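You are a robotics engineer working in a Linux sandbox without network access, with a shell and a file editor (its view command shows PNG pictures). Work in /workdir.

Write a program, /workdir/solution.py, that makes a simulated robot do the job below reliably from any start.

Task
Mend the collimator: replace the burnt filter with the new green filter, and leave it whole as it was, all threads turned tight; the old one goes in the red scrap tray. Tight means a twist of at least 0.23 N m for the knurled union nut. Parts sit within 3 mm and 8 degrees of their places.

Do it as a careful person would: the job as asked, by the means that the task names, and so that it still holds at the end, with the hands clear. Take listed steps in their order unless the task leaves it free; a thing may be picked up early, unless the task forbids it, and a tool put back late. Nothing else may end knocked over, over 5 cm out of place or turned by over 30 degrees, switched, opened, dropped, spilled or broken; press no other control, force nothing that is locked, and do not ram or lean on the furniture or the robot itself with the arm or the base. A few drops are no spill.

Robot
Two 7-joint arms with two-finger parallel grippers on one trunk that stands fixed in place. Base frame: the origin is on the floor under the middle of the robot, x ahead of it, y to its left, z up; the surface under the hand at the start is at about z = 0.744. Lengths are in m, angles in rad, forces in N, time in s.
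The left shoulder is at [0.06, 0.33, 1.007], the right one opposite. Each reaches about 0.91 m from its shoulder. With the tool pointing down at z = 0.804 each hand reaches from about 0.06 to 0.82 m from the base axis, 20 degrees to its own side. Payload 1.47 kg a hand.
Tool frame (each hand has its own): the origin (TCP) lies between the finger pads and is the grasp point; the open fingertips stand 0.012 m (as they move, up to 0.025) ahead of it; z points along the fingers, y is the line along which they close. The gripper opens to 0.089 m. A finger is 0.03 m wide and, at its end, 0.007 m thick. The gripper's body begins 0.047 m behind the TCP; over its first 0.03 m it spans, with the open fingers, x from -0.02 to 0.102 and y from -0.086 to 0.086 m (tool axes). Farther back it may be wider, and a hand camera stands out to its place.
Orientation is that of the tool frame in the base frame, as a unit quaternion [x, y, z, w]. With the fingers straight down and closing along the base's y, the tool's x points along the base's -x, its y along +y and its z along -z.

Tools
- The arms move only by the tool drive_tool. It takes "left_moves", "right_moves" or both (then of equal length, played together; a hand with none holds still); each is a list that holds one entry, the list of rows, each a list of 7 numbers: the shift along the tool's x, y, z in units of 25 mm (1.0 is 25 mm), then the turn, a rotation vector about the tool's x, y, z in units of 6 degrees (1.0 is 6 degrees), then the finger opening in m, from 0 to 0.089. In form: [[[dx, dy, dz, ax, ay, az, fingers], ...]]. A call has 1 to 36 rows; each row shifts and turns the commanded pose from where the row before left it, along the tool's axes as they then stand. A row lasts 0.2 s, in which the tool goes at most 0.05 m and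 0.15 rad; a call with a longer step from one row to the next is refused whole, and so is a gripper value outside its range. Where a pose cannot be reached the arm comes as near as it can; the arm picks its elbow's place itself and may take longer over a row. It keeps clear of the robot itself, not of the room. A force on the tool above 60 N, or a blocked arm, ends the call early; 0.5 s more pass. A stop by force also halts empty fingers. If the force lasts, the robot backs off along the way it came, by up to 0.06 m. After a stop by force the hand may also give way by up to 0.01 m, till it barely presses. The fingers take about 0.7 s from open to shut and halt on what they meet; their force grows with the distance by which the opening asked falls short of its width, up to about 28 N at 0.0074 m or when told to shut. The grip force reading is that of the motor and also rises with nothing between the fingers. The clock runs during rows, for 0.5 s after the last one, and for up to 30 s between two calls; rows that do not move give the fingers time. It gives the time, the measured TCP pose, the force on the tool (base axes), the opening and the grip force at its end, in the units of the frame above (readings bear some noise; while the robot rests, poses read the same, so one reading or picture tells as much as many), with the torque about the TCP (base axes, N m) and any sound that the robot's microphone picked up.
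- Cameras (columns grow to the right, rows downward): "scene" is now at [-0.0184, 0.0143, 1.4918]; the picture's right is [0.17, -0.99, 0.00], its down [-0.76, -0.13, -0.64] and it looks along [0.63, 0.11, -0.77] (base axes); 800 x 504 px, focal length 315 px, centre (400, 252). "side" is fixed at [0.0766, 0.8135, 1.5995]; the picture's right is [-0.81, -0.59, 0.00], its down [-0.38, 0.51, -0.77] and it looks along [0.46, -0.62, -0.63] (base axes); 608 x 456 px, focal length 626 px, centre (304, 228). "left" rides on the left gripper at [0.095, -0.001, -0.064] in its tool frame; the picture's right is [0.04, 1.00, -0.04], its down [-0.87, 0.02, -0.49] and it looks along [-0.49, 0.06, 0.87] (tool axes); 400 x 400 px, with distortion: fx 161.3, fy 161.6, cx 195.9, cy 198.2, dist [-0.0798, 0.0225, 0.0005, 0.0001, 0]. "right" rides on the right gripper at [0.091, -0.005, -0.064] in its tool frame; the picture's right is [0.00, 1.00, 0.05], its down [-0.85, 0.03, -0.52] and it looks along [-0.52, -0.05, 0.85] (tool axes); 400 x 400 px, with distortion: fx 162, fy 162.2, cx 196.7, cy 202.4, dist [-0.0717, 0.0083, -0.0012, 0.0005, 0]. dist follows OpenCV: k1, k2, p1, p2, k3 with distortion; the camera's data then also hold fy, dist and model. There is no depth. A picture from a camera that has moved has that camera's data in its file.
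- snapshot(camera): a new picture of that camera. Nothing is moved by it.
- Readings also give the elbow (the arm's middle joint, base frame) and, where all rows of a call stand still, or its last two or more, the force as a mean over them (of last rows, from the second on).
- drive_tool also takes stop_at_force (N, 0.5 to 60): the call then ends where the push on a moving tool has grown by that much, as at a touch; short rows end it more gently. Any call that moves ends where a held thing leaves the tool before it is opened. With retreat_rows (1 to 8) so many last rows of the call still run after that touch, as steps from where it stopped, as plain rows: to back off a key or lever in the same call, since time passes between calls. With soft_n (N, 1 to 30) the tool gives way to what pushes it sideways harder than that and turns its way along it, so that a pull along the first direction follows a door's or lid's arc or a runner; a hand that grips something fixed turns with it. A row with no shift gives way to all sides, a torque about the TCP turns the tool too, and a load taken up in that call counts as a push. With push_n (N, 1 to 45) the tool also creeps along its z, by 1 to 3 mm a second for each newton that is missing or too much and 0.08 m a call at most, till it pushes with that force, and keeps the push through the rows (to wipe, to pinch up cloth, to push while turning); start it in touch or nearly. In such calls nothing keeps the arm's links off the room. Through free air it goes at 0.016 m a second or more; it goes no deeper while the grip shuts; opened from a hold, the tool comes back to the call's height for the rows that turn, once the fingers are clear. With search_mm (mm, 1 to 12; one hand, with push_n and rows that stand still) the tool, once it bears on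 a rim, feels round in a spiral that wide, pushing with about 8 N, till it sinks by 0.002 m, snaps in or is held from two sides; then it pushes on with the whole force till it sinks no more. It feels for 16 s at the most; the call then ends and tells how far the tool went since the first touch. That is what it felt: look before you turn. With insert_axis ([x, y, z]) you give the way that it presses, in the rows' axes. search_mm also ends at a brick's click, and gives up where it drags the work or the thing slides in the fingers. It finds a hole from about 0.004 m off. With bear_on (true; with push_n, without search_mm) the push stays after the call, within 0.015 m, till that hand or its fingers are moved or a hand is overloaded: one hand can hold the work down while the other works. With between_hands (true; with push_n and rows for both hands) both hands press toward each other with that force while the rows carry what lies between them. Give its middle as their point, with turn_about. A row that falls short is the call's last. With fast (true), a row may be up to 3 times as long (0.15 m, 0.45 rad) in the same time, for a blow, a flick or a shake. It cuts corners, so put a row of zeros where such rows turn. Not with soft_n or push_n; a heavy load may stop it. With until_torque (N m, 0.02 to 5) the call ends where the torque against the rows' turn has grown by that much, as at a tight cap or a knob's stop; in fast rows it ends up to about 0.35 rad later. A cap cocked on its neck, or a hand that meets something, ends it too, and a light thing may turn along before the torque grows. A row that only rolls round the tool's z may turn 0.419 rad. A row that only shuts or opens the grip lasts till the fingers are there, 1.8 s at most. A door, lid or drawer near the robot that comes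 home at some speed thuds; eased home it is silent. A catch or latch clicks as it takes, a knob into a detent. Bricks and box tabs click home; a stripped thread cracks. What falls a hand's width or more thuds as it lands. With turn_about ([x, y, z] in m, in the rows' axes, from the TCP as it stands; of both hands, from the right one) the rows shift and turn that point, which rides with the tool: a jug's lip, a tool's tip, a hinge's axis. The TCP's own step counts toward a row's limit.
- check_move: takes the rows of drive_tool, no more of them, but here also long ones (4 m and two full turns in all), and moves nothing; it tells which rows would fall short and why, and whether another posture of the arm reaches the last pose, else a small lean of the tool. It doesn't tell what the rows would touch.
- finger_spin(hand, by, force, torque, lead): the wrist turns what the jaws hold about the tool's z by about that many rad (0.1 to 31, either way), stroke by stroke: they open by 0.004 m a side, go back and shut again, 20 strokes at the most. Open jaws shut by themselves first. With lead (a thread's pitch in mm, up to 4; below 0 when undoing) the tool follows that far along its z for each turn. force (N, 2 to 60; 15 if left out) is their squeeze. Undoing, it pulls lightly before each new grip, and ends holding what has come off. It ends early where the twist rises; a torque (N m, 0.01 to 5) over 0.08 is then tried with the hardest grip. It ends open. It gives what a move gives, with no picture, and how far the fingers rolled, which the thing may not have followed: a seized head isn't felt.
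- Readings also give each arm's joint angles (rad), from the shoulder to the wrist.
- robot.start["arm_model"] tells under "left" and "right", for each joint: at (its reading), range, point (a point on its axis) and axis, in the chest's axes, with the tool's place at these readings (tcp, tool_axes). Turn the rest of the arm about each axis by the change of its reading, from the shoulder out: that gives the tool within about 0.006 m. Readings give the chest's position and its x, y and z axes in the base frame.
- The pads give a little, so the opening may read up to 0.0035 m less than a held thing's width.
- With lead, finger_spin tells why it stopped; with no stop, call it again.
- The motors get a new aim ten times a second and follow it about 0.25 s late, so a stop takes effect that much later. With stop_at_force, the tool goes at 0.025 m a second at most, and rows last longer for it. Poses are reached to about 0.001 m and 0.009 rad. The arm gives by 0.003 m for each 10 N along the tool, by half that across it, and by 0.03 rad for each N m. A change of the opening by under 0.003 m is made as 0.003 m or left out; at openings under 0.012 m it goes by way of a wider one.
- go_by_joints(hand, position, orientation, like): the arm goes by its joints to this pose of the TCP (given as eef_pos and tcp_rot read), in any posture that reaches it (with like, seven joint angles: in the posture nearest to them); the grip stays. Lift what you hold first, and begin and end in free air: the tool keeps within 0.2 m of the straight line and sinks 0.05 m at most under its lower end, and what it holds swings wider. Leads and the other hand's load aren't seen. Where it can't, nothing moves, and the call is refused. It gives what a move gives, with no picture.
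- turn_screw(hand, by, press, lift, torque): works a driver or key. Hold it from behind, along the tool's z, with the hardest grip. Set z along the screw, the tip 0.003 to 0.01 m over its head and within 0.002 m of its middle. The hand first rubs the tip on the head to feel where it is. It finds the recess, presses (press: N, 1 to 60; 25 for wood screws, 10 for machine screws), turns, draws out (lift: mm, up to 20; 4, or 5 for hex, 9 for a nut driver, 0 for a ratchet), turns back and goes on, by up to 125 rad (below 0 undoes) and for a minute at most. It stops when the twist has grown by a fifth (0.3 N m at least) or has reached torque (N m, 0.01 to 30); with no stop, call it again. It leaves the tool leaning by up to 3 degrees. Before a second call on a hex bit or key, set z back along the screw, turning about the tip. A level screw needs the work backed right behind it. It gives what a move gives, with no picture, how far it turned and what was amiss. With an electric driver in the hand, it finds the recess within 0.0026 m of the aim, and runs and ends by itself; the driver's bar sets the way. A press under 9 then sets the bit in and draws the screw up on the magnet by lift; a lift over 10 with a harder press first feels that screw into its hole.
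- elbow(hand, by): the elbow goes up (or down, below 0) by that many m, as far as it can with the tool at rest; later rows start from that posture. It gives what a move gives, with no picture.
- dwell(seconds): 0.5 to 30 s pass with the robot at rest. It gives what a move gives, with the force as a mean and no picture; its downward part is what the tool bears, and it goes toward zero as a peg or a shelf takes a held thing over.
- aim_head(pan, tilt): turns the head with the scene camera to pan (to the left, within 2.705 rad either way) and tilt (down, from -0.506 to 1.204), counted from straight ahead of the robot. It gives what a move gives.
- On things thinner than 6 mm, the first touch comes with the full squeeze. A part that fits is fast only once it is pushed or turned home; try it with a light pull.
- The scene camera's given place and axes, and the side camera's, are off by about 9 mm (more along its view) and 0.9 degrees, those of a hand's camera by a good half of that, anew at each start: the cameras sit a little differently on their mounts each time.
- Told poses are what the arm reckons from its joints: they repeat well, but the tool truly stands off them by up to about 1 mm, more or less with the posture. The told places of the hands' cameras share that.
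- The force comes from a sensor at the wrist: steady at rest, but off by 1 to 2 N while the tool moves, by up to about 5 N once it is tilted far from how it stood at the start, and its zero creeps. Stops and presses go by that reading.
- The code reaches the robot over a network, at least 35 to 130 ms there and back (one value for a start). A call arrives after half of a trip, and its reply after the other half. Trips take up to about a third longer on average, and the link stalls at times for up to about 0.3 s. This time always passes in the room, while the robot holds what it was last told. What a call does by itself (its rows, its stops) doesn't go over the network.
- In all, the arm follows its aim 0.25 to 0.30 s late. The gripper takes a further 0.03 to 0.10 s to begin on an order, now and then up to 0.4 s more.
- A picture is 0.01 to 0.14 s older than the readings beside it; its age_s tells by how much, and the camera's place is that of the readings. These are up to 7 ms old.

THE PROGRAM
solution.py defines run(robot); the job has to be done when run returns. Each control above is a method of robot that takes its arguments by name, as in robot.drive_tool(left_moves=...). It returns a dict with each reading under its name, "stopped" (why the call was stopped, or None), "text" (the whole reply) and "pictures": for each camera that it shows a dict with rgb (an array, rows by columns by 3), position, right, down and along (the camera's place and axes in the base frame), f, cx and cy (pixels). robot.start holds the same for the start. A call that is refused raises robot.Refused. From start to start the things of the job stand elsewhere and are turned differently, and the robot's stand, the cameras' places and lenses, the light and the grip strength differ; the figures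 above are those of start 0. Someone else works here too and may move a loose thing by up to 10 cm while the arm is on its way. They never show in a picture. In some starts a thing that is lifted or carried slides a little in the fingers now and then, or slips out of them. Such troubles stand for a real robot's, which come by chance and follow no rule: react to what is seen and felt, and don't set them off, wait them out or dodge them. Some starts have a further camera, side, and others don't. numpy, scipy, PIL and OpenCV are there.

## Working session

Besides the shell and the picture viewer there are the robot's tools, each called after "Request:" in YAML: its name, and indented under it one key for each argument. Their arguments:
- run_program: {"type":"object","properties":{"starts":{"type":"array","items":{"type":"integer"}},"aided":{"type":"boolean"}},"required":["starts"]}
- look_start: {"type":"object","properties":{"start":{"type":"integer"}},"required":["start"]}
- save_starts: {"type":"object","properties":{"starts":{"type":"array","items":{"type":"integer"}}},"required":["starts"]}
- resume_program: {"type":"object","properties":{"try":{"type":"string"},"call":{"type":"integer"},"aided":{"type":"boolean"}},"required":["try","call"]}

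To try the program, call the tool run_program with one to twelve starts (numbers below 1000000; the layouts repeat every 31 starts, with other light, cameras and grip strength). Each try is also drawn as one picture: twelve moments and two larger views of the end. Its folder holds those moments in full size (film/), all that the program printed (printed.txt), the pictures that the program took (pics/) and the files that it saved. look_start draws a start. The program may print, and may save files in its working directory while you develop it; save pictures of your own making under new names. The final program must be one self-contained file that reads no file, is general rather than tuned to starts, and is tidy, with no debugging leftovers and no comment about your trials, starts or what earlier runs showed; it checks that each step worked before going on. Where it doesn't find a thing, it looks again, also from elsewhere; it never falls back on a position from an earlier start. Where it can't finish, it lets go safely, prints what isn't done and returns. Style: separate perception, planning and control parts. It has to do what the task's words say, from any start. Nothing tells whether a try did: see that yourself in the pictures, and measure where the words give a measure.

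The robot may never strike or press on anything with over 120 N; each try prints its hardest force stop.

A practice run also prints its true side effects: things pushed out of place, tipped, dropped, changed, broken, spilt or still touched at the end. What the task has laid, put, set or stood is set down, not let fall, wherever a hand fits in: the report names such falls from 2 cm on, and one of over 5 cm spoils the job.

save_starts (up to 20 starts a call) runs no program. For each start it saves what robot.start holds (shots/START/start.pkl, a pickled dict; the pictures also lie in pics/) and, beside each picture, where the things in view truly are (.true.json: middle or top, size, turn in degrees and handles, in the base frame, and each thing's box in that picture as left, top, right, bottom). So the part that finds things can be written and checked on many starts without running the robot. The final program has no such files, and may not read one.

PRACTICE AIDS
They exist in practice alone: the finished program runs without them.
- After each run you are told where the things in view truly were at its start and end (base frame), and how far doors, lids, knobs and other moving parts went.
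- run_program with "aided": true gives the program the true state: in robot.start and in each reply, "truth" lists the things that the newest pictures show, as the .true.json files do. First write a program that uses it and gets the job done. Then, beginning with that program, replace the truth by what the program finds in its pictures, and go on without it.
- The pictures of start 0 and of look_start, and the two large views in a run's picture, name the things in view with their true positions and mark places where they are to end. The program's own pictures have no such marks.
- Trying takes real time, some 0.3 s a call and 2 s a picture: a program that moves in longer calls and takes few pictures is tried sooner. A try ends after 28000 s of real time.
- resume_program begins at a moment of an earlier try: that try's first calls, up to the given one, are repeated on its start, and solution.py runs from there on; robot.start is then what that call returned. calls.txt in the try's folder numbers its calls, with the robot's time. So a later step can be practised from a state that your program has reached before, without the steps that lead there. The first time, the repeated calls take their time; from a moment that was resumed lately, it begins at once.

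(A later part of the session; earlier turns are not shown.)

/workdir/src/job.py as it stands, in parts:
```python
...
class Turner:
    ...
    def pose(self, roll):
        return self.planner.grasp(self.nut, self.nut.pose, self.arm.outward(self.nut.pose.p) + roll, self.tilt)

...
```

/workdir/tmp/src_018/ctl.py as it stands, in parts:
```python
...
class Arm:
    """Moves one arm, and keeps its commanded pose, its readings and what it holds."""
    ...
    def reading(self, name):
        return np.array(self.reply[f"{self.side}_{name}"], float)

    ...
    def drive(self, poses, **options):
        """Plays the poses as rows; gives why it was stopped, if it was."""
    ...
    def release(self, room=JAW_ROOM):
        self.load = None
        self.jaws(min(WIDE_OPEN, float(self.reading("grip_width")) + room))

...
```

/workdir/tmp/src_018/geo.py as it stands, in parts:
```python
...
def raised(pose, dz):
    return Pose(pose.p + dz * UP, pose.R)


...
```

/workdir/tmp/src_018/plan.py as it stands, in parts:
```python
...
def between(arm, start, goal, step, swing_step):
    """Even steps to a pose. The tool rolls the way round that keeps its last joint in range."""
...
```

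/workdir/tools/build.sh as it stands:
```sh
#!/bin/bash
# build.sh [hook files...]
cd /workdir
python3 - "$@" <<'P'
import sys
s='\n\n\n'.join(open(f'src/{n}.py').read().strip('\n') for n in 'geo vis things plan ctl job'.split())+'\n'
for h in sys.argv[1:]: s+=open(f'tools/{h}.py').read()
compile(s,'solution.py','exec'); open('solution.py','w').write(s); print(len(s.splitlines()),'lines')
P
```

```bash
cd /workdir; cat src/geo.py src/vis.py; cat tools/exp_press.py; cat tools/res.sh; cat tools/ed.py; ls runs | tail -5
```

```text
"""Mends the collimator: takes it apart, scraps the burnt filter, fits the green one and tightens the nut."""

from collections import namedtuple
from contextlib import suppress
from functools import lru_cache
from itertools import product

import cv2
import numpy as np
from scipy.ndimage import gaussian_filter1d
from scipy.spatial.transform import Rotation

# ======================================================================================================================
# Geometry
# ======================================================================================================================

UP = np.array([0.0, 0.0, 1.0])
Pose = namedtuple("Pose", "p R")


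def unit(v):
    return v / np.linalg.norm(v)


def turn(rotvec):
    return cv2.Rodrigues(np.asarray(rotvec, float))[0]


def rotvec_of(R):
    return Rotation.from_matrix(R).as_rotvec()


def wrap(angle):
    return (angle + np.pi) % (2 * np.pi) - np.pi


def bearing(v):
    return np.arctan2(v[1], v[0])


def toward(angle):
    return np.array([np.cos(angle), np.sin(angle), 0.0])


def at_level(point, z):
    return np.array([point[0], point[1], z])


def apart(a, b):
    """Distance as seen from above."""
    return np.linalg.norm((np.asarray(a) - b)[..., :2], axis=-1)


def placed(points, pose):
    return np.asarray(points) @ pose.R.T + pose.p


def raised(pose, dz):
    return Pose(pose.p + dz * UP, pose.R)


def slid(pose, dx, dy, yaw=0.0):
    return Pose(pose.p + [dx, dy, 0], turn(yaw * UP) @ pose.R)


def chained(frame, pose):
    return Pose(placed(pose.p, frame), frame.R @ pose.R)


def relative(frame, pose):
    return Pose((pose.p - frame.p) @ frame.R, frame.R.T @ pose.R)


def swing_to(axis):
    """Rotation vector of the shortest turn that takes UP to the axis."""
    return toward(bearing(axis) + np.pi / 2) * np.arctan2(np.hypot(*axis[:2]), axis[2])


def lean_of(pose):
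    return np.linalg.norm(swing_to(pose.R[:, 2]))


def tool_axes(heading, tilt=0.0):
    """Tool pointing down, its camera toward the heading, its fingers tilted that way."""
    return turn(heading * UP) @ turn([0.0, -tilt, 0.0]) @ np.diag([1.0, -1.0, -1.0])


def split_axes(R):
    """A tool orientation as (swing away from straight down, heading)."""
    swing = swing_to(-R[:, 2])
    return swing, bearing(turn(-swing) @ R[:, 0])


def lathe(*profile):
    """Points of a convex solid of revolution, from its (radius, height) pairs in mm."""
    angles = np.linspace(0, 2 * np.pi, 36, endpoint=False)
    return np.array([r * toward(a) + z * UP for r, z in profile for a in angles]) / 1000


def box(*spans):
    return np.array(list(product(*spans)), float)


def tip_ahead(opening):
    """How far the fingertips stand ahead of the TCP."""
    return np.sqrt(0.055 ** 2 - (opening / 2 - 0.009) ** 2) - 0.030
# ======================================================================================================================
# Perception: pictures, and fitting outlines to their edges
# ======================================================================================================================

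CELL = 0.002
PLAN = np.stack(np.meshgrid(np.arange(0.2, 0.98, CELL), np.arange(-0.56, 0.56, CELL)), -1)
DIRECTIONS = np.linspace(0, 2 * np.pi, 16, endpoint=False)

# Convex pieces at a pose in a view. The tint (weights of R, G, B) is higher inside them than around them; without one,
# any edge counts. The cover holds the outlines of what may hide them.
Body = namedtuple("Body", "view pieces pose tint cover")


class View:
    """One picture of a hand camera. The mount (shift and turn in the camera's axes) corrects its told place."""

    def __init__(self, picture, tool, opening, mount):
        self.picture, self.tool, self.opening, self.mount = picture, tool, opening, mount
        self.rgb = picture["rgb"] = np.asarray(picture["rgb"], np.float32)
        axes = np.column_stack([picture[key] for key in ("right", "down", "along")])
        self.p = np.array(picture["position"]) + axes @ mount[:3]
        self.R = axes @ turn(mount[3:])
        self.focal = np.array([picture["f"], picture.get("fy", picture["f"])])
        self.centre = np.array([picture["cx"], picture["cy"]])
        self.distortion = np.array(picture.get("dist", np.zeros(5)), float)

    def remounted(self, change):
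        return View(self.picture, self.tool, self.opening, self.mount + change)

    def straight(self, points):
        """Pixels as a lens without distortion would give them."""
        local = (np.asarray(points) - self.p) @ self.R
        return local[..., :2] / np.maximum(local[..., 2:], 0.005) * self.focal + self.centre

    def project(self, points):
        x, y = np.moveaxis((self.straight(points) - self.centre) / self.focal, -1, 0)
        k1, k2, p1, p2, k3 = self.distortion
        r2 = np.minimum(x * x + y * y, 4.0)
        radial = 1 + r2 * (k1 + r2 * (k2 + r2 * k3)) + 2 * (p1 * y + p2 * x)
        return np.stack([x * radial + p2 * r2, y * radial + p1 * r2], -1) * self.focal + self.centre

    def colours(self, pixels):
        """Colours at a grid of pixels, nan outside the picture."""
        return cv2.remap(self.rgb, pixels.clip(-9, 9999).astype(np.float32), None, cv2.INTER_LINEAR,
                         borderValue=(np.nan,) * 3)

    def plan(self, z):
        """The picture laid on the level z, in the cells of PLAN."""
        return self.colours(self.project(np.dstack([PLAN, np.full(PLAN.shape[:2], z)])))

    def hull(self, points, pose):
        return cv2.convexHull(self.straight(placed(points, pose)).astype(np.float32))[:, 0]

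    def fingers(self):
        """Poses of the fingertips' inner faces, with y pointing outward."""
        return [chained(self.tool, Pose([0, side * (self.opening / 2 + 0.00015), tip_ahead(self.opening) - 0.0019],
                                        np.diag([1, side, 1]))) for side in (1, -1)]

    def hand(self):
        """Outlines of the gripper."""
        return [self.hull(PALM, self.tool)] + [self.hull(piece, pose) for pose in self.fingers()
                                               for piece in (FINGER, FINGER_RIB, KNUCKLE)]


def covered(pixels, hulls, margin):
    """Which pixels lie in any of the convex hulls, or within the margin of one."""
    inside = np.zeros(len(pixels), bool)
    for hull in hulls:
        sides = np.roll(hull, -1, 0) - hull
        normals = sides[:, ::-1] * [1, -1] / (np.linalg.norm(sides, axis=1, keepdims=True) + 1e-9)
        inside |= (pixels @ normals.T - (hull * normals).sum(1)).max(1) < margin
    return inside


def outline(body):
    """Visible points of a body's silhouette: their places on the body, their pixels and outward normals."""
    view, found = body.view, []
    hulls = [view.hull(piece, body.pose) for piece in body.pieces]
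    for k, piece in enumerate(body.pieces):
        corners = view.straight(placed(piece, body.pose))
        order = cv2.convexHull(corners.astype(np.float32), returnPoints=False)[:, 0]
        order = np.append(order, order[0])
        sides = np.diff(corners[order], axis=0)
        lengths = np.linalg.norm(sides, axis=1) + 1e-9
        ends = np.append(0, np.cumsum(lengths))
        marks = np.linspace(0, ends[-1], int(np.clip(ends[-1] / 1.5, 12, 160)), endpoint=False)
        points = np.column_stack([np.interp(marks, ends, column) for column in piece[order].T])
        normals = (sides[:, ::-1] * [1, -1] / lengths[:, None])[np.searchsorted(ends, marks, "right") - 1]
        pixels, straight = view.project(placed(points, body.pose)), view.straight(placed(points, body.pose))
        seen = ~covered(straight, hulls[:k] + hulls[k + 1:], 0.3) & ~covered(straight, body.cover, 2.0)
        seen &= ((pixels > 4) & (pixels < np.array(view.rgb.shape[1::-1]) - 5)).all(1)
        found.append((points[seen], pixels[seen], normals[seen]))
    return [np.concatenate(column) for column in zip(*found)]


def match_edges(body, reach):
    """For each outline point, the steepest edge within so many pixels along its normal, and how much it counts."""
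    points, pixels, normals = outline(body)
    if not len(points):
        return points, pixels, normals, np.zeros(0)
    steps = np.arange(-reach - 1.0, reach + 1.01, 0.5)
    colours = body.view.colours(pixels[:, None] + steps[:, None] * normals[:, None])
    change = np.nan_to_num(2 * gaussian_filter1d(colours, 1.6, axis=1, order=1, mode="nearest"))
    fall = np.linalg.norm(change, axis=2) if body.tint is None else -change @ body.tint
    rows = np.arange(len(points))
    peak = 2 + np.argmax((fall * np.exp(-0.5 * (steps / reach) ** 2))[:, 2:-2], 1)
    peak += np.argmax([fall[rows, peak + k] for k in (-1, 0, 1)], 0) - 1
    before, top, after = (fall[rows, peak + k] for k in (-1, 0, 1))
    offset = steps[peak] + 0.25 * np.clip((after - before) / np.maximum(2 * top - before - after, 1e-6), -1, 1)
    typical = np.clip(np.percentile(top, 70), 10 if body.tint is None else 5, 15)
    weight = np.clip(2.5 * top / typical - 0.4, 0, 1) * (top >= np.maximum(before, after))
    return points, pixels + offset[:, None] * normals, normals, weight


def fit(model, spread, reaches=(6, 4, 2.5, 2, 2)):
    """Fits the bodies of model(x) to the edges in their pictures, from x = 0 with the given spread.

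    Gives x and the share of the outlines that lies on edges.
    """
    spread = np.asarray(spread, float)
    x = np.zeros(len(spread))

    def misses(x):
        return np.concatenate([((body.view.project(placed(points, body.pose)) - pixels) * normals).sum(1)
                               for body, (points, pixels, normals, _) in zip(model(x * spread), edges)])

    for reach in reaches:
        edges = [match_edges(body, reach) for body in model(x * spread)]
        counts = np.concatenate([edge[3] for edge in edges])
        miss = misses(x)
        slope = np.column_stack([(misses(x + 0.01 * d) - miss) / 0.01 for d in np.eye(len(x))])
        step = np.zeros(len(x))
        for width in np.geomspace(reach, reach / 3, 4):
            weight = counts / (1 + ((miss + slope @ step) / width) ** 2) ** 2
            step = -np.linalg.solve(slope.T * weight @ slope + np.eye(len(x)), slope.T * weight @ miss + x)
        x = x + step
    return x * spread, (counts / (1 + misses(x) ** 4)).sum() / max(len(counts), 24)


@lru_cache(16)
def edge_maps(view, tint):
    """For each of the directions, how clearly each pixel is at an edge with that outward normal, from 0 to 1."""
    down, right = np.gradient(cv2.GaussianBlur(view.rgb, (0, 0), 1.2), axis=(0, 1))
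    maps = []
    for x, y, _ in map(toward, DIRECTIONS):
        across, along = x * right + y * down, y * right - x * down
        fall = np.linalg.norm(across, axis=2) - np.linalg.norm(along, axis=2) if tint is None \
            else -across @ tint - np.abs(along @ tint)
        maps.append(cv2.blur(cv2.dilate(np.float32(fall / 3 - 0.2).clip(0, 1), None), (3, 3)))
    return np.pad(maps, ((0, 0), (0, 1), (0, 1)))


def scan(bodies, shifts):
    """The share of the bodies' outlines that lies near edges, for each of many shifts."""
    hits = []
    for body in bodies:
        points, _, normals = (column[::3] for column in outline(body))
        maps = edge_maps(body.view, body.tint)
        pixels = body.view.project(placed(points, body.pose) + shifts[:, None]).round().astype(int)
        columns, rows = np.moveaxis(pixels.clip(-1, body.view.rgb.shape[1::-1]), -1, 0)
        hits.append(maps[np.round(bearing(normals.T) / DIRECTIONS[1]).astype(int), rows, columns])
    return np.hstack(hits).sum(1) / max(8, sum(hit.shape[1] for hit in hits))


def patches(plan, tint, sharpening=0.0):
    """Patches of a plan that stand out in a tint, at many thresholds: (middle, sides, yaw, fill, colour).

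    The longer side comes first, and the yaw is its direction. Sharpening parts patches that a shadow joins.
    """
    level = cv2.GaussianBlur(plan @ tint / (plan.sum(2) + 60), (0, 0), 0.8)
    level = np.nan_to_num(level - np.nanmedian(level)).clip(0)
    level -= sharpening * cv2.GaussianBlur(level, (0, 0), 6)
    for cut in np.geomspace(0.02, 0.9, 28) * level.max():
        mask = np.uint8(level > cut)
        for contour in cv2.findContours(mask, cv2.RETR_LIST, cv2.CHAIN_APPROX_NONE)[0]:
            middle, sides, angle = cv2.minAreaRect(contour)
            if 0.008 < min(sides) * CELL and max(sides) * CELL < 0.24:
                left, top, width, height = cv2.boundingRect(contour)
                crop = np.s_[top:top + height, left:left + width]
                inside = cv2.fillPoly(np.zeros_like(mask[crop]), [contour - (left, top)], 1) & mask[crop]
                yield (PLAN[0, 0] + np.array(middle) * CELL, (np.sort(sides)[::-1] + 1) * CELL,
                       np.radians(angle + 90 * (sides[0] < sides[1])),
                       cv2.contourArea(cv2.convexHull(contour)) / np.prod(sides), plan[crop][inside > 0].mean(0))


def run(robot):
    np.set_printoptions(precision=2, suppress=True, linewidth=200)
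    arm = Arm(robot, "left"); arm.opening = 0.0
    def yaws():
        r = robot.snapshot(camera="left")
        return [(t['name'][-5:], t.get('yaw')) for t in r.get('truth') or [] if 'stand' in t['name'] or 'nut' in t['name']]
    def step(angle, press):
        hand = arm.pose
        arm.drive([Pose(hand.p - GIVE[2] * press * UP, turn(angle * UP) @ hand.R)])
        return '%.2f/%.0f/%.1f' % (arm.wrench[1, 2], arm.wrench[0, 2], arm.pose.p[2] * 1e3 - 800)
    print(yaws(), split_axes(arm.pose.R)[1])
    for press, n in ((0, 5), (8, 8), (15, 8), (22, 5)):
        print(press, step(0, press), step(0, press), '|', *[step(-0.035, press) for _ in range(n)])
        print('  ', yaws(), '%.2f' % split_axes(arm.pose.R)[1])
    for press, n in ((15, 10),):
        print('undo', press, step(0, press), '|', *[step(0.08, press) for _ in range(n)])
        print('  ', yaws(), '%.2f' % split_axes(arm.pose.R)[1])
    step(0, 0); arm.release()
#!/bin/bash
# res.sh RUNPREFIX : one line of steps per try
for r in /workdir/runs/$1*; do echo "$(basename $r): $(grep "STAGED\|^! \|^> pick\|^> search\|inspect\|^END\|Traceback" $r/log.txt | sed -E 's/service //g; s/collimator //g; s/union //g; s/pinhole //g; s/ filter//g; s/scrap //g; s/^> pick (\w+) \/ (.).*/\1>\2/; s/^> search (\w+)/?\1/; s/STAGED drop (\w+).*/DROP/; s/^! .*staged.*//; s/^! \w+: \w+\(.the (.{1,34}).*/!(\1)/; s/.*inspect \w+ False share 0(...).*/x\1/; s/.*inspect.*True share [01](...).*lean (.*)/[\1 \2]/; s/.*inspect.*True share [01](...).*/[\1]/; s/END real //' | paste -sd' ' | tr -s ' ' | cut -c1-${2:-600})"; done
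def ed(name,*pairs):
    p=f'/workdir/src/{name}.py' if '/' not in name else f'/workdir/{name}.py'; s=open(p).read()
    for a,b in zip(pairs[::2],pairs[1::2]):
        if isinstance(a,tuple):
            i=s.index(a[0]); j=s.index(a[1],i+1) if a[1] else len(s); s=s[:i]+b+s[j:]
        else:
            assert s.count(a)==1,(s.count(a),a); s=s.replace(a,b)
    open(p,'w').write(s)
019_start107
019_start108
019_start109
019_start110
019_start111
```

```bash
cd /workdir; grep -n "D12[3-9] \|call12[3-9]" runs/019_start104/log.txt | cut -c1-150; sed -n 122,130p runs/019_start104/calls.txt | cut -c1-150
cat > tools/exp_tray.py <<'E'


def run(robot):
    side = min(("left", "right"), key=lambda s: robot.start[f"{s}_grip_width"])
    arm = Arm(robot, side); arm.opening = 0.0
    print(side, arm.pose.p, arm.reading("grip_width"))
    arm.drive(between(arm, arm.aim, raised(arm.aim, 0.04), 0.02, 0.1))
    arm.release(0.008); arm.drive([arm.aim] * 5)
E
tools/build.sh exp_tray
```

```text
158:D123 t207 l jaws<grip n1 p [635.7 -14.8 802.1] e [0.4 0.2 0.4] er [-1.  0.  1.] roll 0.09 tilt 0.17 F [0.5 0.7 0. ] Tz -0.03 w 25.6 q [ 0.4  0.8  
159:V29 call124 lift
161:D125 t209 l feel<lift n5 p [635.  -14.9 821.6] e [-0.4  0.1 -0.2] er [-1.  0.  1.] roll 0.09 tilt 0.17 F [ 0.3  0.5 -0.1] Tz -0.03 w 25.6 q [ 0.4 
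163:D126 t212 l go<travel<bring_over n13 p [ 516.9 -211.7  809.4] e [-0.3  0.5 -1. ] er [ 3. -6. -6.] roll 0.43 tilt 0.17 F [ 0.3  0.6 -0.2] Tz -0.03 
164:V30 call127 bring_over
166:D128 t214 l feel<touch_down<set_down n8 p [ 516.8 -212.1  777.4] e [-0.6  0.5 -1. ] er [ 3. -4. -6.] roll 0.43 tilt 0.17 F [0.3 0.4 0. ] Tz -0.02 
167:D129 t218 l feel<touch_down<set_down n18 p [ 518.3 -212.8  770.4] e [ 0.7 -0.2 10. ] er [-1. -0.  4.] roll 0.44 tilt 0.17 F [0.2 0.7 0.4] Tz -0.03
122 205.9 s drive_tool
123 207.1 s drive_tool
124 207.2 s snapshot
125 208.9 s drive_tool
126 212.1 s drive_tool
127 212.2 s snapshot
128 214.5 s drive_tool
129 217.5 s drive_tool
130 218.5 s drive_tool
1783 lines
```

Request:
resume_program:
  try: "019_start104"
  call: 127

```text
start 104: the program ran to its end; ended at 216 s after 3 calls; force stops 0; side effects: tube burnt was dropped, not set down; picture: runs/020_start104/film.png
truly, at the start (base frame, m): collimator service stand middle [0.638, -0.016, 0.755], turned -93.0 degrees; green filter middle [0.572, 0.199, 0.75], turned -124.0 degrees; brass collimator tube middle [0.638, -0.016, 0.824], turned -93.0 degrees; knurled union nut middle [0.638, -0.016, 0.789], turned 15.0 degrees; red scrap tray top [0.517, -0.214, 0.739], turned 56.0 degrees; solvent bottle middle [0.479, 0.357, 0.841], turned 81.0 degrees; crystallising dish middle [0.41, -0.054, 0.752], turned -76.0 degrees; service board middle [0.623, 0.153, 0.739], turned -102.0 degrees; red scrap tray middle [0.517, -0.214, 0.749], turned -124.0 degrees; conical flask middle [0.371, -0.446, 0.808], turned -73.0 degrees
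truly, at the end (base frame, m): collimator service stand middle [0.638, -0.016, 0.755], turned -93.0 degrees; green filter middle [0.572, 0.199, 0.75], turned -124.0 degrees; blue pinhole disc middle [0.613, 0.097, 0.75], turned -33.0 degrees; brass collimator tube middle [0.551, 0.109, 0.772], turned -52.0 degrees; knurled union nut middle [0.674, 0.142, 0.765], turned -15.0 degrees; burnt filter middle [0.528, -0.212, 0.752], turned -62.0 degrees; red scrap tray top [0.517, -0.214, 0.739], turned 56.0 degrees; red scrap tray middle [0.517, -0.214, 0.749], turned -124.0 degrees; crystallising dish middle [0.41, -0.054, 0.752], turned -76.0 degrees; conical flask middle [0.371, -0.446, 0.808], turned -73.0 degrees; lint-free cloth middle [0.604, -0.565, 0.846], its own corners [[0.693, -0.637, 0.846], [0.677, -0.481, 0.847], [0.52, -0.494, 0.848], [0.536, -0.65, 0.847]], 100% lying open; collimator leaflet middle [0.892, -0.093, 0.868], turned -99.0 degrees; service board middle [0.623, 0.153, 0.739], turned -102.0 degrees
left [ 0.5168 -0.2118  0.8092] 0.0256
```

```bash
cd /workdir; tools/build.sh hook drops
```

```text
1859 lines
```

Request:
run_program:
  starts: [112,113,114,115,116,117,118,119,120,121,122,123]
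  aided: true

```text
start 112: the program ran to its end; ended at 759 s after 414 calls; force stops 0; side effects: none; picture: runs/021_start112/film.png
truly, at the start (base frame, m): collimator service stand middle [0.724, 0.068, 0.754], turned -92.0 degrees; green filter middle [0.521, 0.166, 0.75], turned -109.0 degrees; brass collimator tube middle [0.724, 0.068, 0.822], turned -92.0 degrees; knurled union nut middle [0.724, 0.068, 0.787], turned -92.0 degrees; red scrap tray top [0.584, -0.126, 0.738], turned 106.0 degrees; red scrap tray middle [0.584, -0.126, 0.748], turned -74.0 degrees; crystallising dish middle [0.474, 0.036, 0.749], turned -86.0 degrees; reagent jar middle [0.436, -0.363, 0.789], turned 49.0 degrees; service board middle [0.569, 0.229, 0.738], turned -83.0 degrees; lint-free cloth middle [0.654, -0.475, 0.845], its own corners [[0.749, -0.539, 0.845], [0.719, -0.385, 0.846], [0.564, -0.412, 0.847], [0.594, -0.567, 0.846]], 100% lying open
truly, at the end (base frame, m): collimator service stand middle [0.72, 0.069, 0.754], turned -94.0 degrees; green filter middle [0.72, 0.068, 0.777], turned 121.0 degrees; blue pinhole disc middle [0.72, 0.068, 0.788], turned -129.0 degrees; brass collimator tube middle [0.721, 0.068, 0.822], turned -95.0 degrees; knurled union nut middle [0.72, 0.069, 0.787], turned -178.0 degrees; burnt filter middle [0.585, -0.125, 0.746], turned 9.0 degrees; red scrap tray top [0.584, -0.126, 0.738], turned 106.0 degrees; reagent jar middle [0.436, -0.363, 0.789], turned 49.0 degrees; lint-free cloth middle [0.654, -0.475, 0.845], its own corners [[0.749, -0.539, 0.845], [0.719, -0.385, 0.846], [0.564, -0.412, 0.847], [0.594, -0.567, 0.846]], 100% lying open; service board middle [0.569, 0.229, 0.738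], turned -83.0 degrees
Trying again: staged green filter.
Trying again: staged union nut.

start 113: the program ran to its end; ended at 576 s after 346 calls; force stops 0; side effects: none; picture: runs/021_start113/film.png
truly, at the start (base frame, m): collimator service stand middle [0.608, -0.139, 0.771], turned -75.0 degrees; green filter middle [0.536, 0.0, 0.766], turned 59.0 degrees; brass collimator tube middle [0.608, -0.139, 0.846], turned -75.0 degrees; knurled union nut middle [0.608, -0.139, 0.807], turned -75.0 degrees; red scrap tray top [0.588, -0.33, 0.754], turned 87.0 degrees; service board middle [0.551, 0.043, 0.754], turned -60.0 degrees; red scrap tray middle [0.588, -0.33, 0.765], turned -93.0 degrees; crystallising dish middle [0.442, -0.19, 0.764], turned -148.0 degrees; lint-free cloth middle [0.628, -0.647, 0.86], its own corners [[0.721, -0.714, 0.86], [0.695, -0.559, 0.861], [0.54, -0.582, 0.862], [0.566, -0.737, 0.861]], 100% lying open; laundry basket middle [0.795, 0.277, 0.797], turned 178.0 degrees
truly, at the end (base frame, m): collimator service stand middle [0.608, -0.138, 0.771], turned -75.0 degrees; green filter middle [0.536, 0.0, 0.766], turned 59.0 degrees; blue pinhole disc middle [0.608, -0.127, 0.812], turned -68.0 degrees; brass collimator tube middle [0.471, 0.052, 0.79], turned -103.0 degrees; knurled union nut middle [0.589, 0.088, 0.782], turned -149.0 degrees; burnt filter middle [0.608, -0.139, 0.796], turned -75.0 degrees; red scrap tray top [0.588, -0.33, 0.754], turned 87.0 degrees; crystallising dish middle [0.442, -0.19, 0.764], turned -148.0 degrees; red scrap tray middle [0.588, -0.33, 0.765], turned -93.0 degrees; lint-free cloth middle [0.628, -0.647, 0.86], its own corners [[0.721, -0.714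, 0.86], [0.695, -0.559, 0.861], [0.54, -0.582, 0.862], [0.566, -0.737, 0.861]], 100% lying open
Trying again: the union nut slipped out.
Trying again: staged union nut.
Trying again: staged pinhole disc.
Stopped: the pinhole disc isn't to be found. Not done: put the burnt filter in the tray; fit the green filter; put the collimator together and tighten its nut.

start 114: the program ran to its end; ended at 545 s after 329 calls; force stops 0; side effects: none; picture: runs/021_start114/film.png
truly, at the start (base frame, m): collimator service stand middle [0.696, 0.039, 0.767], turned -70.0 degrees; green filter middle [0.682, 0.137, 0.762], turned -48.0 degrees; brass collimator tube middle [0.696, 0.039, 0.841], turned -70.0 degrees; knurled union nut middle [0.696, 0.039, 0.803], turned -70.0 degrees; red scrap tray top [0.678, -0.143, 0.75], turned 75.0 degrees; crystallising dish middle [0.493, -0.044, 0.761], turned -64.0 degrees; service board middle [0.652, 0.201, 0.75], turned -74.0 degrees
truly, at the end (base frame, m): collimator service stand middle [0.696, 0.041, 0.767], turned -68.0 degrees; green filter middle [0.697, 0.041, 0.792], turned 131.0 degrees; blue pinhole disc middle [0.697, 0.041, 0.804], turned -85.0 degrees; brass collimator tube middle [0.697, 0.04, 0.841], turned -71.0 degrees; knurled union nut middle [0.696, 0.041, 0.803], turned -94.0 degrees; burnt filter middle [0.68, -0.143, 0.758], turned -83.0 degrees; red scrap tray top [0.678, -0.143, 0.75], turned 75.0 degrees
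Trying again: staged union nut.
Trying again: staged green filter.

start 115: the program ran to its end; ended at 616 s after 338 calls; force stops 0; side effects: none; picture: runs/021_start115/film.png
truly, at the start (base frame, m): collimator service stand middle [0.563, -0.006, 0.75], turned -91.0 degrees; green filter middle [0.492, 0.232, 0.739], turned 68.0 degrees; brass collimator tube middle [0.563, -0.006, 0.815], turned -91.0 degrees; knurled union nut middle [0.563, -0.006, 0.783], turned -176.0 degrees; red scrap tray top [0.545, -0.16, 0.736], turned 77.0 degrees; red scrap tray middle [0.545, -0.16, 0.746], turned -103.0 degrees; conical flask middle [0.428, 0.388, 0.804], turned -146.0 degrees; crystallising dish middle [0.454, 0.019, 0.747], turned -92.0 degrees; lint-free cloth middle [0.59, -0.522, 0.843], its own corners [[0.681, -0.592, 0.843], [0.66, -0.436, 0.844], [0.504, -0.454, 0.845], [0.525, -0.61, 0.843]], 100% lying open; service board middle [0.606, 0.164, 0.736], turned -87.0 degrees; long-stemmed green ball middle [0.587, 0.377, 0.787], turned 170.0 degrees; sponge middle [0.783, -0.536, 0.858]; collimator leaflet middle [0.807, 0.031, 0.865], turned -99.0 degrees
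truly, at the end (base frame, m): collimator service stand middle [0.558, -0.002, 0.75], turned -92.0 degrees; green filter middle [0.558, -0.002, 0.772], turned 24.0 degrees; blue pinhole disc middle [0.558, -0.002, 0.783], turned -33.0 degrees; brass collimator tube middle [0.559, -0.002, 0.815], turned -35.0 degrees; knurled union nut middle [0.558, -0.002, 0.782], turned -29.0 degrees; burnt filter middle [0.546, -0.16, 0.743], turned -99.0 degrees; red scrap tray top [0.545, -0.16, 0.736], turned 77.0 degrees; conical flask middle [0.428, 0.388, 0.804], turned -146.0 degrees; lint-free cloth middle [0.59, -0.522, 0.843], its own corners [[0.681, -0.592, 0.843], [0.66, -0.436, 0.844], [0.504, -0.454, 0.845], [0.525, -0.61, 0.843]], 100% lying open; long-stemmed green ball middle [0.587, 0.377, 0.787], turned 170.0 degrees
Trying again: staged union nut.
Trying again: staged pinhole disc.

start 116: the program ran to its end; ended at 541 s after 316 calls; force stops 0; side effects: none; picture: runs/021_start116/film.png
truly, at the start (base frame, m): collimator service stand middle [0.7, -0.166, 0.762], turned -75.0 degrees; green filter middle [0.616, 0.055, 0.757], turned 81.0 degrees; brass collimator tube middle [0.7, -0.166, 0.838], turned -75.0 degrees; knurled union nut middle [0.7, -0.166, 0.799], turned -75.0 degrees; red scrap tray top [0.647, -0.326, 0.745], turned 70.0 degrees; wash bottle middle [0.451, -0.44, 0.845], turned -144.0 degrees; crystallising dish middle [0.445, -0.203, 0.756], turned -69.0 degrees; lab beaker middle [0.518, 0.307, 0.788], turned 56.0 degrees; service board middle [0.641, 0.024, 0.745], turned -96.0 degrees; reagent jar middle [0.653, 0.287, 0.796], turned -69.0 degrees; red scrap tray middle [0.647, -0.326, 0.755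], turned -110.0 degrees
truly, at the end (base frame, m): collimator service stand middle [0.699, -0.169, 0.762], turned -66.0 degrees; green filter middle [0.699, -0.169, 0.788], turned -175.0 degrees; brass collimator tube middle [0.7, -0.169, 0.838], turned -70.0 degrees; knurled union nut middle [0.699, -0.169, 0.799], turned 147.0 degrees; burnt filter middle [0.646, -0.326, 0.753], turned -62.0 degrees; red scrap tray top [0.647, -0.326, 0.745], turned 70.0 degrees; wash bottle middle [0.451, -0.44, 0.845], turned -144.0 degrees; lab beaker middle [0.518, 0.307, 0.788], turned 56.0 degrees; crystallising dish middle [0.445, -0.203, 0.756], turned -69.0 degrees; reagent jar middle [0.653, 0.287, 0.796], turned -69.0 degrees
Trying again: staged union nut.
Trying again: staged green filter.

start 117: the program ran to its end; ended at 560 s after 321 calls; force stops 0; side effects: none; picture: runs/021_start117/film.png
truly, at the start (base frame, m): collimator service stand middle [0.622, -0.045, 0.763], turned -135.0 degrees; green filter middle [0.641, 0.133, 0.758], turned 96.0 degrees; brass collimator tube middle [0.622, -0.045, 0.832], turned -135.0 degrees; knurled union nut middle [0.622, -0.045, 0.797], turned -135.0 degrees; red scrap tray top [0.589, -0.22, 0.748], turned 115.0 degrees; service board middle [0.631, 0.145, 0.747], turned -98.0 degrees; alumina grit tub middle [0.382, -0.477, 0.833], turned 14.0 degrees; crystallising dish middle [0.396, -0.068, 0.76], turned -124.0 degrees; red scrap tray middle [0.589, -0.22, 0.758], turned -65.0 degrees; conical flask middle [0.55, 0.412, 0.816], turned -111.0 degrees
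truly, at the end (base frame, m): collimator service stand middle [0.617, -0.042, 0.763], turned -142.0 degrees; green filter middle [0.617, -0.043, 0.786], turned 74.0 degrees; blue pinhole disc middle [0.617, -0.043, 0.798], turned -141.0 degrees; brass collimator tube middle [0.617, -0.043, 0.832], turned 112.0 degrees; knurled union nut middle [0.617, -0.042, 0.797], turned -159.0 degrees; burnt filter middle [0.589, -0.22, 0.755], turned -152.0 degrees; red scrap tray top [0.589, -0.22, 0.748], turned 115.0 degrees; alumina grit tub middle [0.382, -0.477, 0.833], turned 14.0 degrees; conical flask middle [0.55, 0.412, 0.816], turned -111.0 degrees; lint-free cloth middle [0.664, -0.552, 0.854], its own corners [[0.761, -0.612, 0.854], [0.725, -0.459, 0.855], [0.571, -0.493, 0.856], [0.607, -0.646, 0.855]], 100% lying open
Trying again: staged union nut.
Trying again: staged collimator tube.

start 118: the program ran to its end; ended at 1925 s after 1076 calls; force stops 0; side effects: none; picture: runs/021_start118/film.png
truly, at the start (base frame, m): collimator service stand middle [0.68, 0.077, 0.753], turned -67.0 degrees; green filter middle [0.588, 0.209, 0.748], turned -135.0 degrees; brass collimator tube middle [0.68, 0.077, 0.829], turned -67.0 degrees; knurled union nut middle [0.68, 0.077, 0.79], turned -67.0 degrees; red scrap tray top [0.617, -0.107, 0.737], turned 81.0 degrees; service board middle [0.566, 0.248, 0.736], turned -84.0 degrees; crystallising dish middle [0.507, 0.038, 0.747], turned -39.0 degrees; conical flask middle [0.462, 0.448, 0.805], turned -34.0 degrees; red scrap tray middle [0.617, -0.107, 0.747], turned -99.0 degrees; long-stemmed green ball middle [0.502, -0.33, 0.791], turned -138.0 degrees
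truly, at the end (base frame, m): collimator service stand middle [0.68, 0.077, 0.753], turned -66.0 degrees; green filter middle [0.681, 0.076, 0.779], turned 165.0 degrees; blue pinhole disc middle [0.681, 0.076, 0.792], turned -67.0 degrees; brass collimator tube middle [0.597, 0.1, 0.742], turned -122.0 degrees; knurled union nut middle [0.512, 0.285, 0.764], turned -146.0 degrees; burnt filter middle [0.605, -0.103, 0.745], turned 3.0 degrees; red scrap tray top [0.617, -0.107, 0.737], turned 81.0 degrees; conical flask middle [0.462, 0.448, 0.805], turned -34.0 degrees; long-stemmed green ball middle [0.502, -0.33, 0.791], turned -138.0 degrees; service board middle [0.566, 0.248, 0.736], turned -84.0 degrees
Trying again: staged union nut.
Trying again: staged collimator tube.
Trying again: the jaws missed the collimator tube.
Trying again: the jaws missed the collimator tube.
Trying again: the jaws missed the collimator tube.
Trying again: the jaws missed the collimator tube.
Trying again: the jaws missed the collimator tube.
Trying again: the jaws missed the collimator tube.
Trying again: the jaws missed the collimator tube.
Trying again: the jaws missed the collimator tube.
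Trying again: the jaws missed the collimator tube.
Trying again: the jaws missed the collimator tube.
Trying again: the jaws missed the collimator tube.
Trying again: the jaws missed the collimator tube.
Trying again: the jaws missed the collimator tube.
Trying again: the jaws missed the collimator tube.
Trying again: the jaws missed the collimator tube.
Trying again: the jaws missed the collimator tube.
Trying again: the jaws missed the collimator tube.
Trying again: the jaws missed the collimator tube.
Trying again: the jaws missed the collimator tube.
Trying again: the jaws missed the collimator tube.
Trying again: the jaws missed the collimator tube.
Trying again: the jaws missed the collimator tube.
Trying again: the jaws missed the collimator tube.
Trying again: the jaws missed the collimator tube.
Trying again: the jaws missed the collimator tube.
Trying again: the jaws missed the collimator tube.
Trying again: the jaws missed the collimator tube.
Trying again: the jaws missed the collimator tube.
Trying again: the jaws missed the collimator tube.
Trying again: the jaws missed the collimator tube.
Trying again: the jaws missed the collimator tube.
Trying again: the jaws missed the collimator tube.
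Trying again: the jaws missed the collimator tube.
Stopped: too much has gone wrong. Not done: put the collimator together and tighten its nut.

start 119: the program ran to its end; ended at 491 s after 285 calls; force stops 0; side effects: none; picture: runs/021_start119/film.png
truly, at the start (base frame, m): collimator service stand middle [0.628, 0.042, 0.754], turned -114.0 degrees; green filter middle [0.586, 0.143, 0.749], turned -32.0 degrees; brass collimator tube middle [0.628, 0.042, 0.823], turned -114.0 degrees; knurled union nut middle [0.628, 0.042, 0.788], turned -114.0 degrees; red scrap tray top [0.633, -0.154, 0.739], turned 62.0 degrees; service board middle [0.609, 0.208, 0.738], turned -105.0 degrees; conical flask middle [0.545, 0.461, 0.807], turned 141.0 degrees; crystallising dish middle [0.517, -0.069, 0.751], turned -84.0 degrees; red scrap tray middle [0.633, -0.154, 0.749], turned -118.0 degrees
truly, at the end (base frame, m): collimator service stand middle [0.628, 0.043, 0.754], turned -115.0 degrees; green filter middle [0.628, 0.043, 0.777], turned 17.0 degrees; blue pinhole disc middle [0.628, 0.043, 0.789], turned -114.0 degrees; brass collimator tube middle [0.628, 0.043, 0.823], turned -102.0 degrees; knurled union nut middle [0.628, 0.043, 0.788], turned -76.0 degrees; burnt filter middle [0.63, -0.156, 0.746], turned -95.0 degrees; red scrap tray top [0.633, -0.154, 0.739], turned 62.0 degrees; conical flask middle [0.545, 0.461, 0.807], turned 141.0 degrees; lint-free cloth middle [0.683, -0.503, 0.845], its own corners [[0.778, -0.567, 0.845], [0.747, -0.413, 0.846], [0.593, -0.441, 0.847], [0.623, -0.595, 0.846]], 100% lying open
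Trying again: staged collimator tube.
Trying again: staged green filter.

start 120: the program ran to its end; ended at 1215 s after 724 calls; force stops 0; side effects: none; picture: runs/021_start120/film.png
truly, at the start (base frame, m): collimator service stand middle [0.705, 0.019, 0.751], turned -65.0 degrees; green filter middle [0.647, 0.168, 0.747], turned 103.0 degrees; brass collimator tube middle [0.705, 0.019, 0.823], turned -65.0 degrees; knurled union nut middle [0.705, 0.019, 0.786], turned -65.0 degrees; red scrap tray top [0.664, -0.218, 0.735], turned 99.0 degrees; crystallising dish middle [0.455, -0.109, 0.747], turned -105.0 degrees; long-stemmed green ball middle [0.562, -0.06, 0.784], turned 20.0 degrees; bench cleaner spray middle [0.46, -0.404, 0.866], turned -16.0 degrees; lab beaker middle [0.433, 0.38, 0.779], turned 12.0 degrees; red scrap tray middle [0.664, -0.218, 0.745], turned -81.0 degrees; service board middle [0.607, 0.178, 0.735], turned -88.0 degrees
truly, at the end (base frame, m): collimator service stand middle [0.705, 0.018, 0.751], turned -67.0 degrees; green filter middle [0.705, 0.019, 0.776], turned 162.0 degrees; blue pinhole disc middle [0.705, 0.019, 0.788], turned -120.0 degrees; brass collimator tube middle [0.705, 0.019, 0.823], turned -48.0 degrees; knurled union nut middle [0.705, 0.018, 0.786], turned -60.0 degrees; burnt filter middle [0.664, -0.218, 0.743], turned -101.0 degrees; red scrap tray top [0.664, -0.218, 0.735], turned 99.0 degrees; bench cleaner spray middle [0.46, -0.404, 0.866], turned -16.0 degrees; lab beaker middle [0.433, 0.38, 0.779], turned 12.0 degrees
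Trying again: staged pinhole disc.
Trying again: staged green filter.
Trying again: the fingers met something on the way to the green filter.
Trying again: the fingers met something on the way to the green filter.
Trying again: the fingers met something on the way to the green filter.
Trying again: the fingers met something on the way to the green filter.
Trying again: the fingers met something on the way to the green filter.
Trying again: the fingers met something on the way to the green filter.
Trying again: the fingers met something on the way to the green filter.
Trying again: the fingers met something on the way to the green filter.
Trying again: the fingers met something on the way to the green filter.
Trying again: the fingers met something on the way to the green filter.
Trying again: the fingers met something on the way to the green filter.
Trying again: the fingers met something on the way to the green filter.
Trying again: the fingers met something on the way to the green filter.
Trying again: the fingers met something on the way to the green filter.
Trying again: the fingers met something on the way to the green filter.

start 121: the program ran to its end; ended at 647 s after 346 calls; force stops 0; side effects: none; picture: runs/021_start121/film.png
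truly, at the start (base frame, m): collimator service stand middle [0.683, 0.042, 0.759], turned -116.0 degrees; green filter middle [0.635, 0.214, 0.756], turned 114.0 degrees; brass collimator tube middle [0.683, 0.042, 0.83], turned -116.0 degrees; knurled union nut middle [0.683, 0.042, 0.794], turned -116.0 degrees; red scrap tray top [0.681, -0.185, 0.744], turned 72.0 degrees; bench cleaner spray middle [0.474, -0.387, 0.874], turned -167.0 degrees; crystallising dish middle [0.482, 0.019, 0.754], turned -93.0 degrees; red scrap tray middle [0.681, -0.185, 0.754], turned -108.0 degrees; service board middle [0.7, 0.214, 0.744], turned -93.0 degrees
truly, at the end (base frame, m): collimator service stand middle [0.682, 0.042, 0.759], turned -116.0 degrees; green filter middle [0.682, 0.042, 0.783], turned 179.0 degrees; blue pinhole disc middle [0.682, 0.041, 0.795], turned -116.0 degrees; brass collimator tube middle [0.682, 0.041, 0.83], turned -115.0 degrees; knurled union nut middle [0.682, 0.042, 0.794], turned -178.0 degrees; burnt filter middle [0.682, -0.186, 0.751], turned -152.0 degrees; red scrap tray top [0.681, -0.185, 0.744], turned 72.0 degrees; bench cleaner spray middle [0.474, -0.387, 0.874], turned -167.0 degrees; lint-free cloth middle [0.689, -0.507, 0.85], its own corners [[0.777, -0.581, 0.85], [0.762, -0.424, 0.851], [0.606, -0.436, 0.852], [0.62, -0.593, 0.851]], 100% lying open
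Trying again: staged union nut.
Trying again: staged green filter.

start 122: the program ran to its end; ended at 559 s after 314 calls; force stops 0; side effects: none; picture: runs/021_start122/film.png
truly, at the start (base frame, m): collimator service stand middle [0.56, 0.018, 0.767], turned -99.0 degrees; green filter middle [0.617, 0.159, 0.763], turned -106.0 degrees; brass collimator tube middle [0.56, 0.018, 0.836], turned -99.0 degrees; knurled union nut middle [0.56, 0.018, 0.8], turned -99.0 degrees; red scrap tray top [0.625, -0.19, 0.752], turned 101.0 degrees; red scrap tray middle [0.625, -0.19, 0.762], turned -79.0 degrees; reagent jar middle [0.425, -0.372, 0.799], turned 86.0 degrees; crystallising dish middle [0.386, -0.028, 0.762], turned -52.0 degrees; lint-free cloth middle [0.627, -0.509, 0.858], its own corners [[0.721, -0.575, 0.858], [0.693, -0.42, 0.859], [0.538, -0.445, 0.86], [0.565, -0.599, 0.859]], 100% lying open; service board middle [0.573, 0.192, 0.751], turned -83.0 degrees; collimator leaflet middle [0.885, -0.089, 0.88], turned -92.0 degrees; long-stemmed green ball middle [0.474, 0.422, 0.799], turned -64.0 degrees; sponge middle [0.821, -0.514, 0.874]
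truly, at the end (base frame, m): collimator service stand middle [0.559, 0.017, 0.767], turned -100.0 degrees; green filter middle [0.559, 0.017, 0.79], turned -72.0 degrees; blue pinhole disc middle [0.559, 0.017, 0.802], turned -101.0 degrees; brass collimator tube middle [0.56, 0.016, 0.836], turned -118.0 degrees; knurled union nut middle [0.559, 0.017, 0.8], turned -54.0 degrees; burnt filter middle [0.627, -0.189, 0.759], turned -139.0 degrees; red scrap tray top [0.625, -0.19, 0.752], turned 101.0 degrees; reagent jar middle [0.425, -0.372, 0.799], turned 86.0 degrees; long-stemmed green ball middle [0.474, 0.422, 0.799], turned -64.0 degrees; lint-free cloth middle [0.627, -0.509, 0.858], its own corners [[0.721, -0.575, 0.858], [0.693, -0.42, 0.859], [0.538, -0.445, 0.86], [0.565, -0.599, 0.859]], 100% lying open
Trying again: staged green filter.

start 123: the program ran to its end; ended at 504 s after 316 calls; force stops 0; side effects: none; picture: runs/021_start123/film.png
truly, at the start (base frame, m): collimator service stand middle [0.592, 0.026, 0.757], turned -65.0 degrees; green filter middle [0.614, 0.178, 0.753], turned 52.0 degrees; brass collimator tube middle [0.592, 0.026, 0.827], turned -65.0 degrees; knurled union nut middle [0.592, 0.026, 0.791], turned -65.0 degrees; red scrap tray top [0.565, -0.144, 0.741], turned 107.0 degrees; crystallising dish middle [0.44, -0.066, 0.753], turned -115.0 degrees; red scrap tray middle [0.565, -0.144, 0.751], turned -73.0 degrees; service board middle [0.554, 0.183, 0.741], turned -74.0 degrees; lint-free cloth middle [0.652, -0.506, 0.848], its own corners [[0.75, -0.566, 0.848], [0.712, -0.413, 0.849], [0.559, -0.448, 0.85], [0.597, -0.6, 0.849]], 100% lying open; collimator leaflet middle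 [0.858, 0.03, 0.87], turned -84.0 degrees
truly, at the end (base frame, m): collimator service stand middle [0.592, 0.027, 0.757], turned -65.0 degrees; green filter middle [0.592, 0.026, 0.781], turned -104.0 degrees; blue pinhole disc middle [0.592, 0.026, 0.793], turned -65.0 degrees; brass collimator tube middle [0.591, 0.026, 0.827], turned -64.0 degrees; knurled union nut middle [0.592, 0.027, 0.791], turned -172.0 degrees; burnt filter middle [0.564, -0.141, 0.749], turned -113.0 degrees; red scrap tray top [0.565, -0.144, 0.741], turned 107.0 degrees; lint-free cloth middle [0.652, -0.506, 0.848], its own corners [[0.75, -0.566, 0.848], [0.712, -0.413, 0.849], [0.559, -0.448, 0.85], [0.597, -0.6, 0.849]], 100% lying open
Trying again: staged collimator tube.
Trying again: staged green filter.
```

```bash
cd /workdir; tools/res.sh 021 330; cat tools/sq.sh; cat tools/show.py; cat tools/why.py
```

```text
021_start112: ?green [.07 0/0] nut>b tube>b disc>b burnt>t green>s DROP ?green [.74 88/90] green>s ?green [.89 90/90] green>s ?green [.07 0/0] green>s disc>s tube>s nut>s DROP ?nut [.78 0/0] nut>s 1124
021_start113: ?green [.94 0/0] nut>b !(nut slipped out')) nut>b DROP nut>b tube>b disc>b DROP ?disc x.08 x.16 x.14 x.00 x.00 x.05 x.13 x.00 x.17 x.15 x.13 x.00 x.13 x.05 x.15 x.00 !(disc isn't to be found")) 755
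021_start114: ?green [.98 0/0] nut>b DROP ?nut [.79 0/0] tube>b disc>b burnt>t green>s DROP ?green [.02 0/0] green>s disc>s tube>s nut>s 879
021_start115: ?green [.08 0/0] nut>b DROP ?nut [.66 95/95] tube>b disc>b DROP ?disc [.77 180/180] burnt>t green>s disc>s ?disc [.88 0/0] disc>s tube>s nut>s ?nut [.70 85/90] nut>s ?nut [.83 0/0] nut>s 930
021_start116: ?green [.89 0/0] nut>b DROP nut>b tube>b disc>b burnt>t green>s DROP green>b green>s disc>s tube>s nut>s 908
021_start117: ?green [.99 0/0] nut>b DROP nut>b tube>b DROP ?tube [.82 99/101] disc>b burnt>t green>s disc>s tube>s ?tube [.83 0/0] tube>s nut>s 973
021_start118: ?green [.02 0/0] nut>b DROP nut>b tube>b DROP ?tube [.85 102/101] disc>b burnt>t green>s disc>s tube>s !(jaws missed the tube')) ?tube [.88 100/101] tube>s !(jaws missed the tube')) ?tube [.80 100/100] tube>s !(jaws missed the tube')) ?tube [.80 101/100] tube>s !(jaws missed the tube')) ?tube [.84 101/100] tube>s !(jaws missed t
021_start119: ?green [.00 0/0] nut>b tube>b DROP ?tube [.94 0/0] disc>b burnt>t green>s DROP ?green [.05 0/0] green>s disc>s tube>s nut>s 783
021_start120: ?green [.05 0/0] nut>b tube>b disc>b DROP ?disc [.83 104/113] burnt>t green>s DROP ?green [.89 89/90] green>s !(fingers met something on the way t) ?green [.88 87/90] green>s !(fingers met something on the way t) ?green [.88 87/90] green>s !(fingers met something on the way t) ?green [.89 87/90] green>s !(fingers met something o
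021_start121: ?green [.01 0/0] nut>b DROP ?nut [.72 87/90] tube>b disc>b burnt>t green>s DROP ?green [.87 59/58] green>s ?green [.98 0/0] green>s disc>s tube>s nut>s ?nut [.76 0/0] nut>s 1131
021_start122: ?green [.99 0/0] nut>b tube>b disc>b burnt>t green>s DROP ?green [.72 83/90] green>s ?green [.01 0/0] green>s disc>s tube>s nut>s 1052
021_start123: ?green [.05 0/0] nut>b tube>b DROP tube>b disc>b burnt>t green>s DROP ?green [.78 90/90] green>s ?green [.00 0/0] green>s disc>s tube>s nut>s 772
#!/bin/bash
sed -E 's/ q \[[^]]*\]//; s/ e \[[^]]*\] er \[[^]]*\]//; s/stopped in row ([0-9]+) \(\w+ hand\): the (\w+).*/STOP\1 \2/; s/-0\.00?( |\])/0\1/g; s/ +/ /g; s/<(do_up|undo)<\w+//; s/turn_by<//' | cut -c1-${1:-150}
"""show.py run:v[:thing[:half]] ... -> tmp/a.png ; outlines of the program's estimate"""
import sys; sys.path.insert(0,'/workdir/tools')
from dev import *
G=load('geo','vis','things'); ims=[]
for a in sys.argv[1:]:
    f=a.split(':'); d,v,S=saved(G,f[0] if '_' in f[0] else None,int(f[1])); pts=[]; c=(200,200); h=200
    if len(f)>2:
        t=[t for t in S.parts+S.slabs if f[2] in t.name][0]; T=tr(d,t.name); h=int(f[3]) if len(f)>3 else 50
        c=v.project(np.array(T['centre'])) if h<200 else c
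        if t.pose and len(f)<5:
            B=t.bodies(v,t.pose,None,v.hand()) if t in S.parts else [t.body(v,t.pose,t.size,S.cover(v))]
            pts=[(G['outline'](b)[1][::3],(255,0,255)) for b in B]
    ims.append(zoom(d['u8'],c,h,150/h,pts,a[4:],gamma=.8))
sheet(ims,min(4,len(ims)))
"""why.py run view part : the planner's options"""
import sys; sys.path.insert(0,'/workdir/tools')
from dev import *
G=load('geo','vis','things','plan','ctl'); globals().update({k:v for k,v in G.items() if k[0]!='_'})
class R: start=pickle.load(open('/workdir/shots/0/start.pkl','rb'))
d,v,S=saved(G,sys.argv[1],int(sys.argv[2])); part=[p for p in S.parts if sys.argv[3] in p.name][0]; arms=[Arm(R,s) for s in ('right','left')]; P=Planner(S,arms)
print(part.middle,'axis',part.pose.R[:,2],'board',S.board.pose.p,[(p.name[:5],p.middle[:2]) for p in S.loose if p is not part])
for arm in arms:
    o=[]
    for c,g in P.grasps(arm,part):
        held=part.squeezed(relative(g,part.pose)); pl=P.placing(arm,part,held,S.board,P.relay_spots(part,S.plate))
        if pl.pose: o.append((c+pl.cost+awkwardness(np.arcsin(g.R[2,0])),'%.2f(%.1f)>%.2f(%.1f) l%.0f'%(np.arcsin(g.R[2,0]),c,np.arcsin(pl.pose.R[2,0]),pl.cost,np.degrees(lean_of(chained(pl.pose,held))))))
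    o.sort(); print(arm.side,' | '.join('%.0f: %s'%x for x in o[:2]+[x for x in o[2:] if int(x[1].split('l')[-1])<45][:3]))
```

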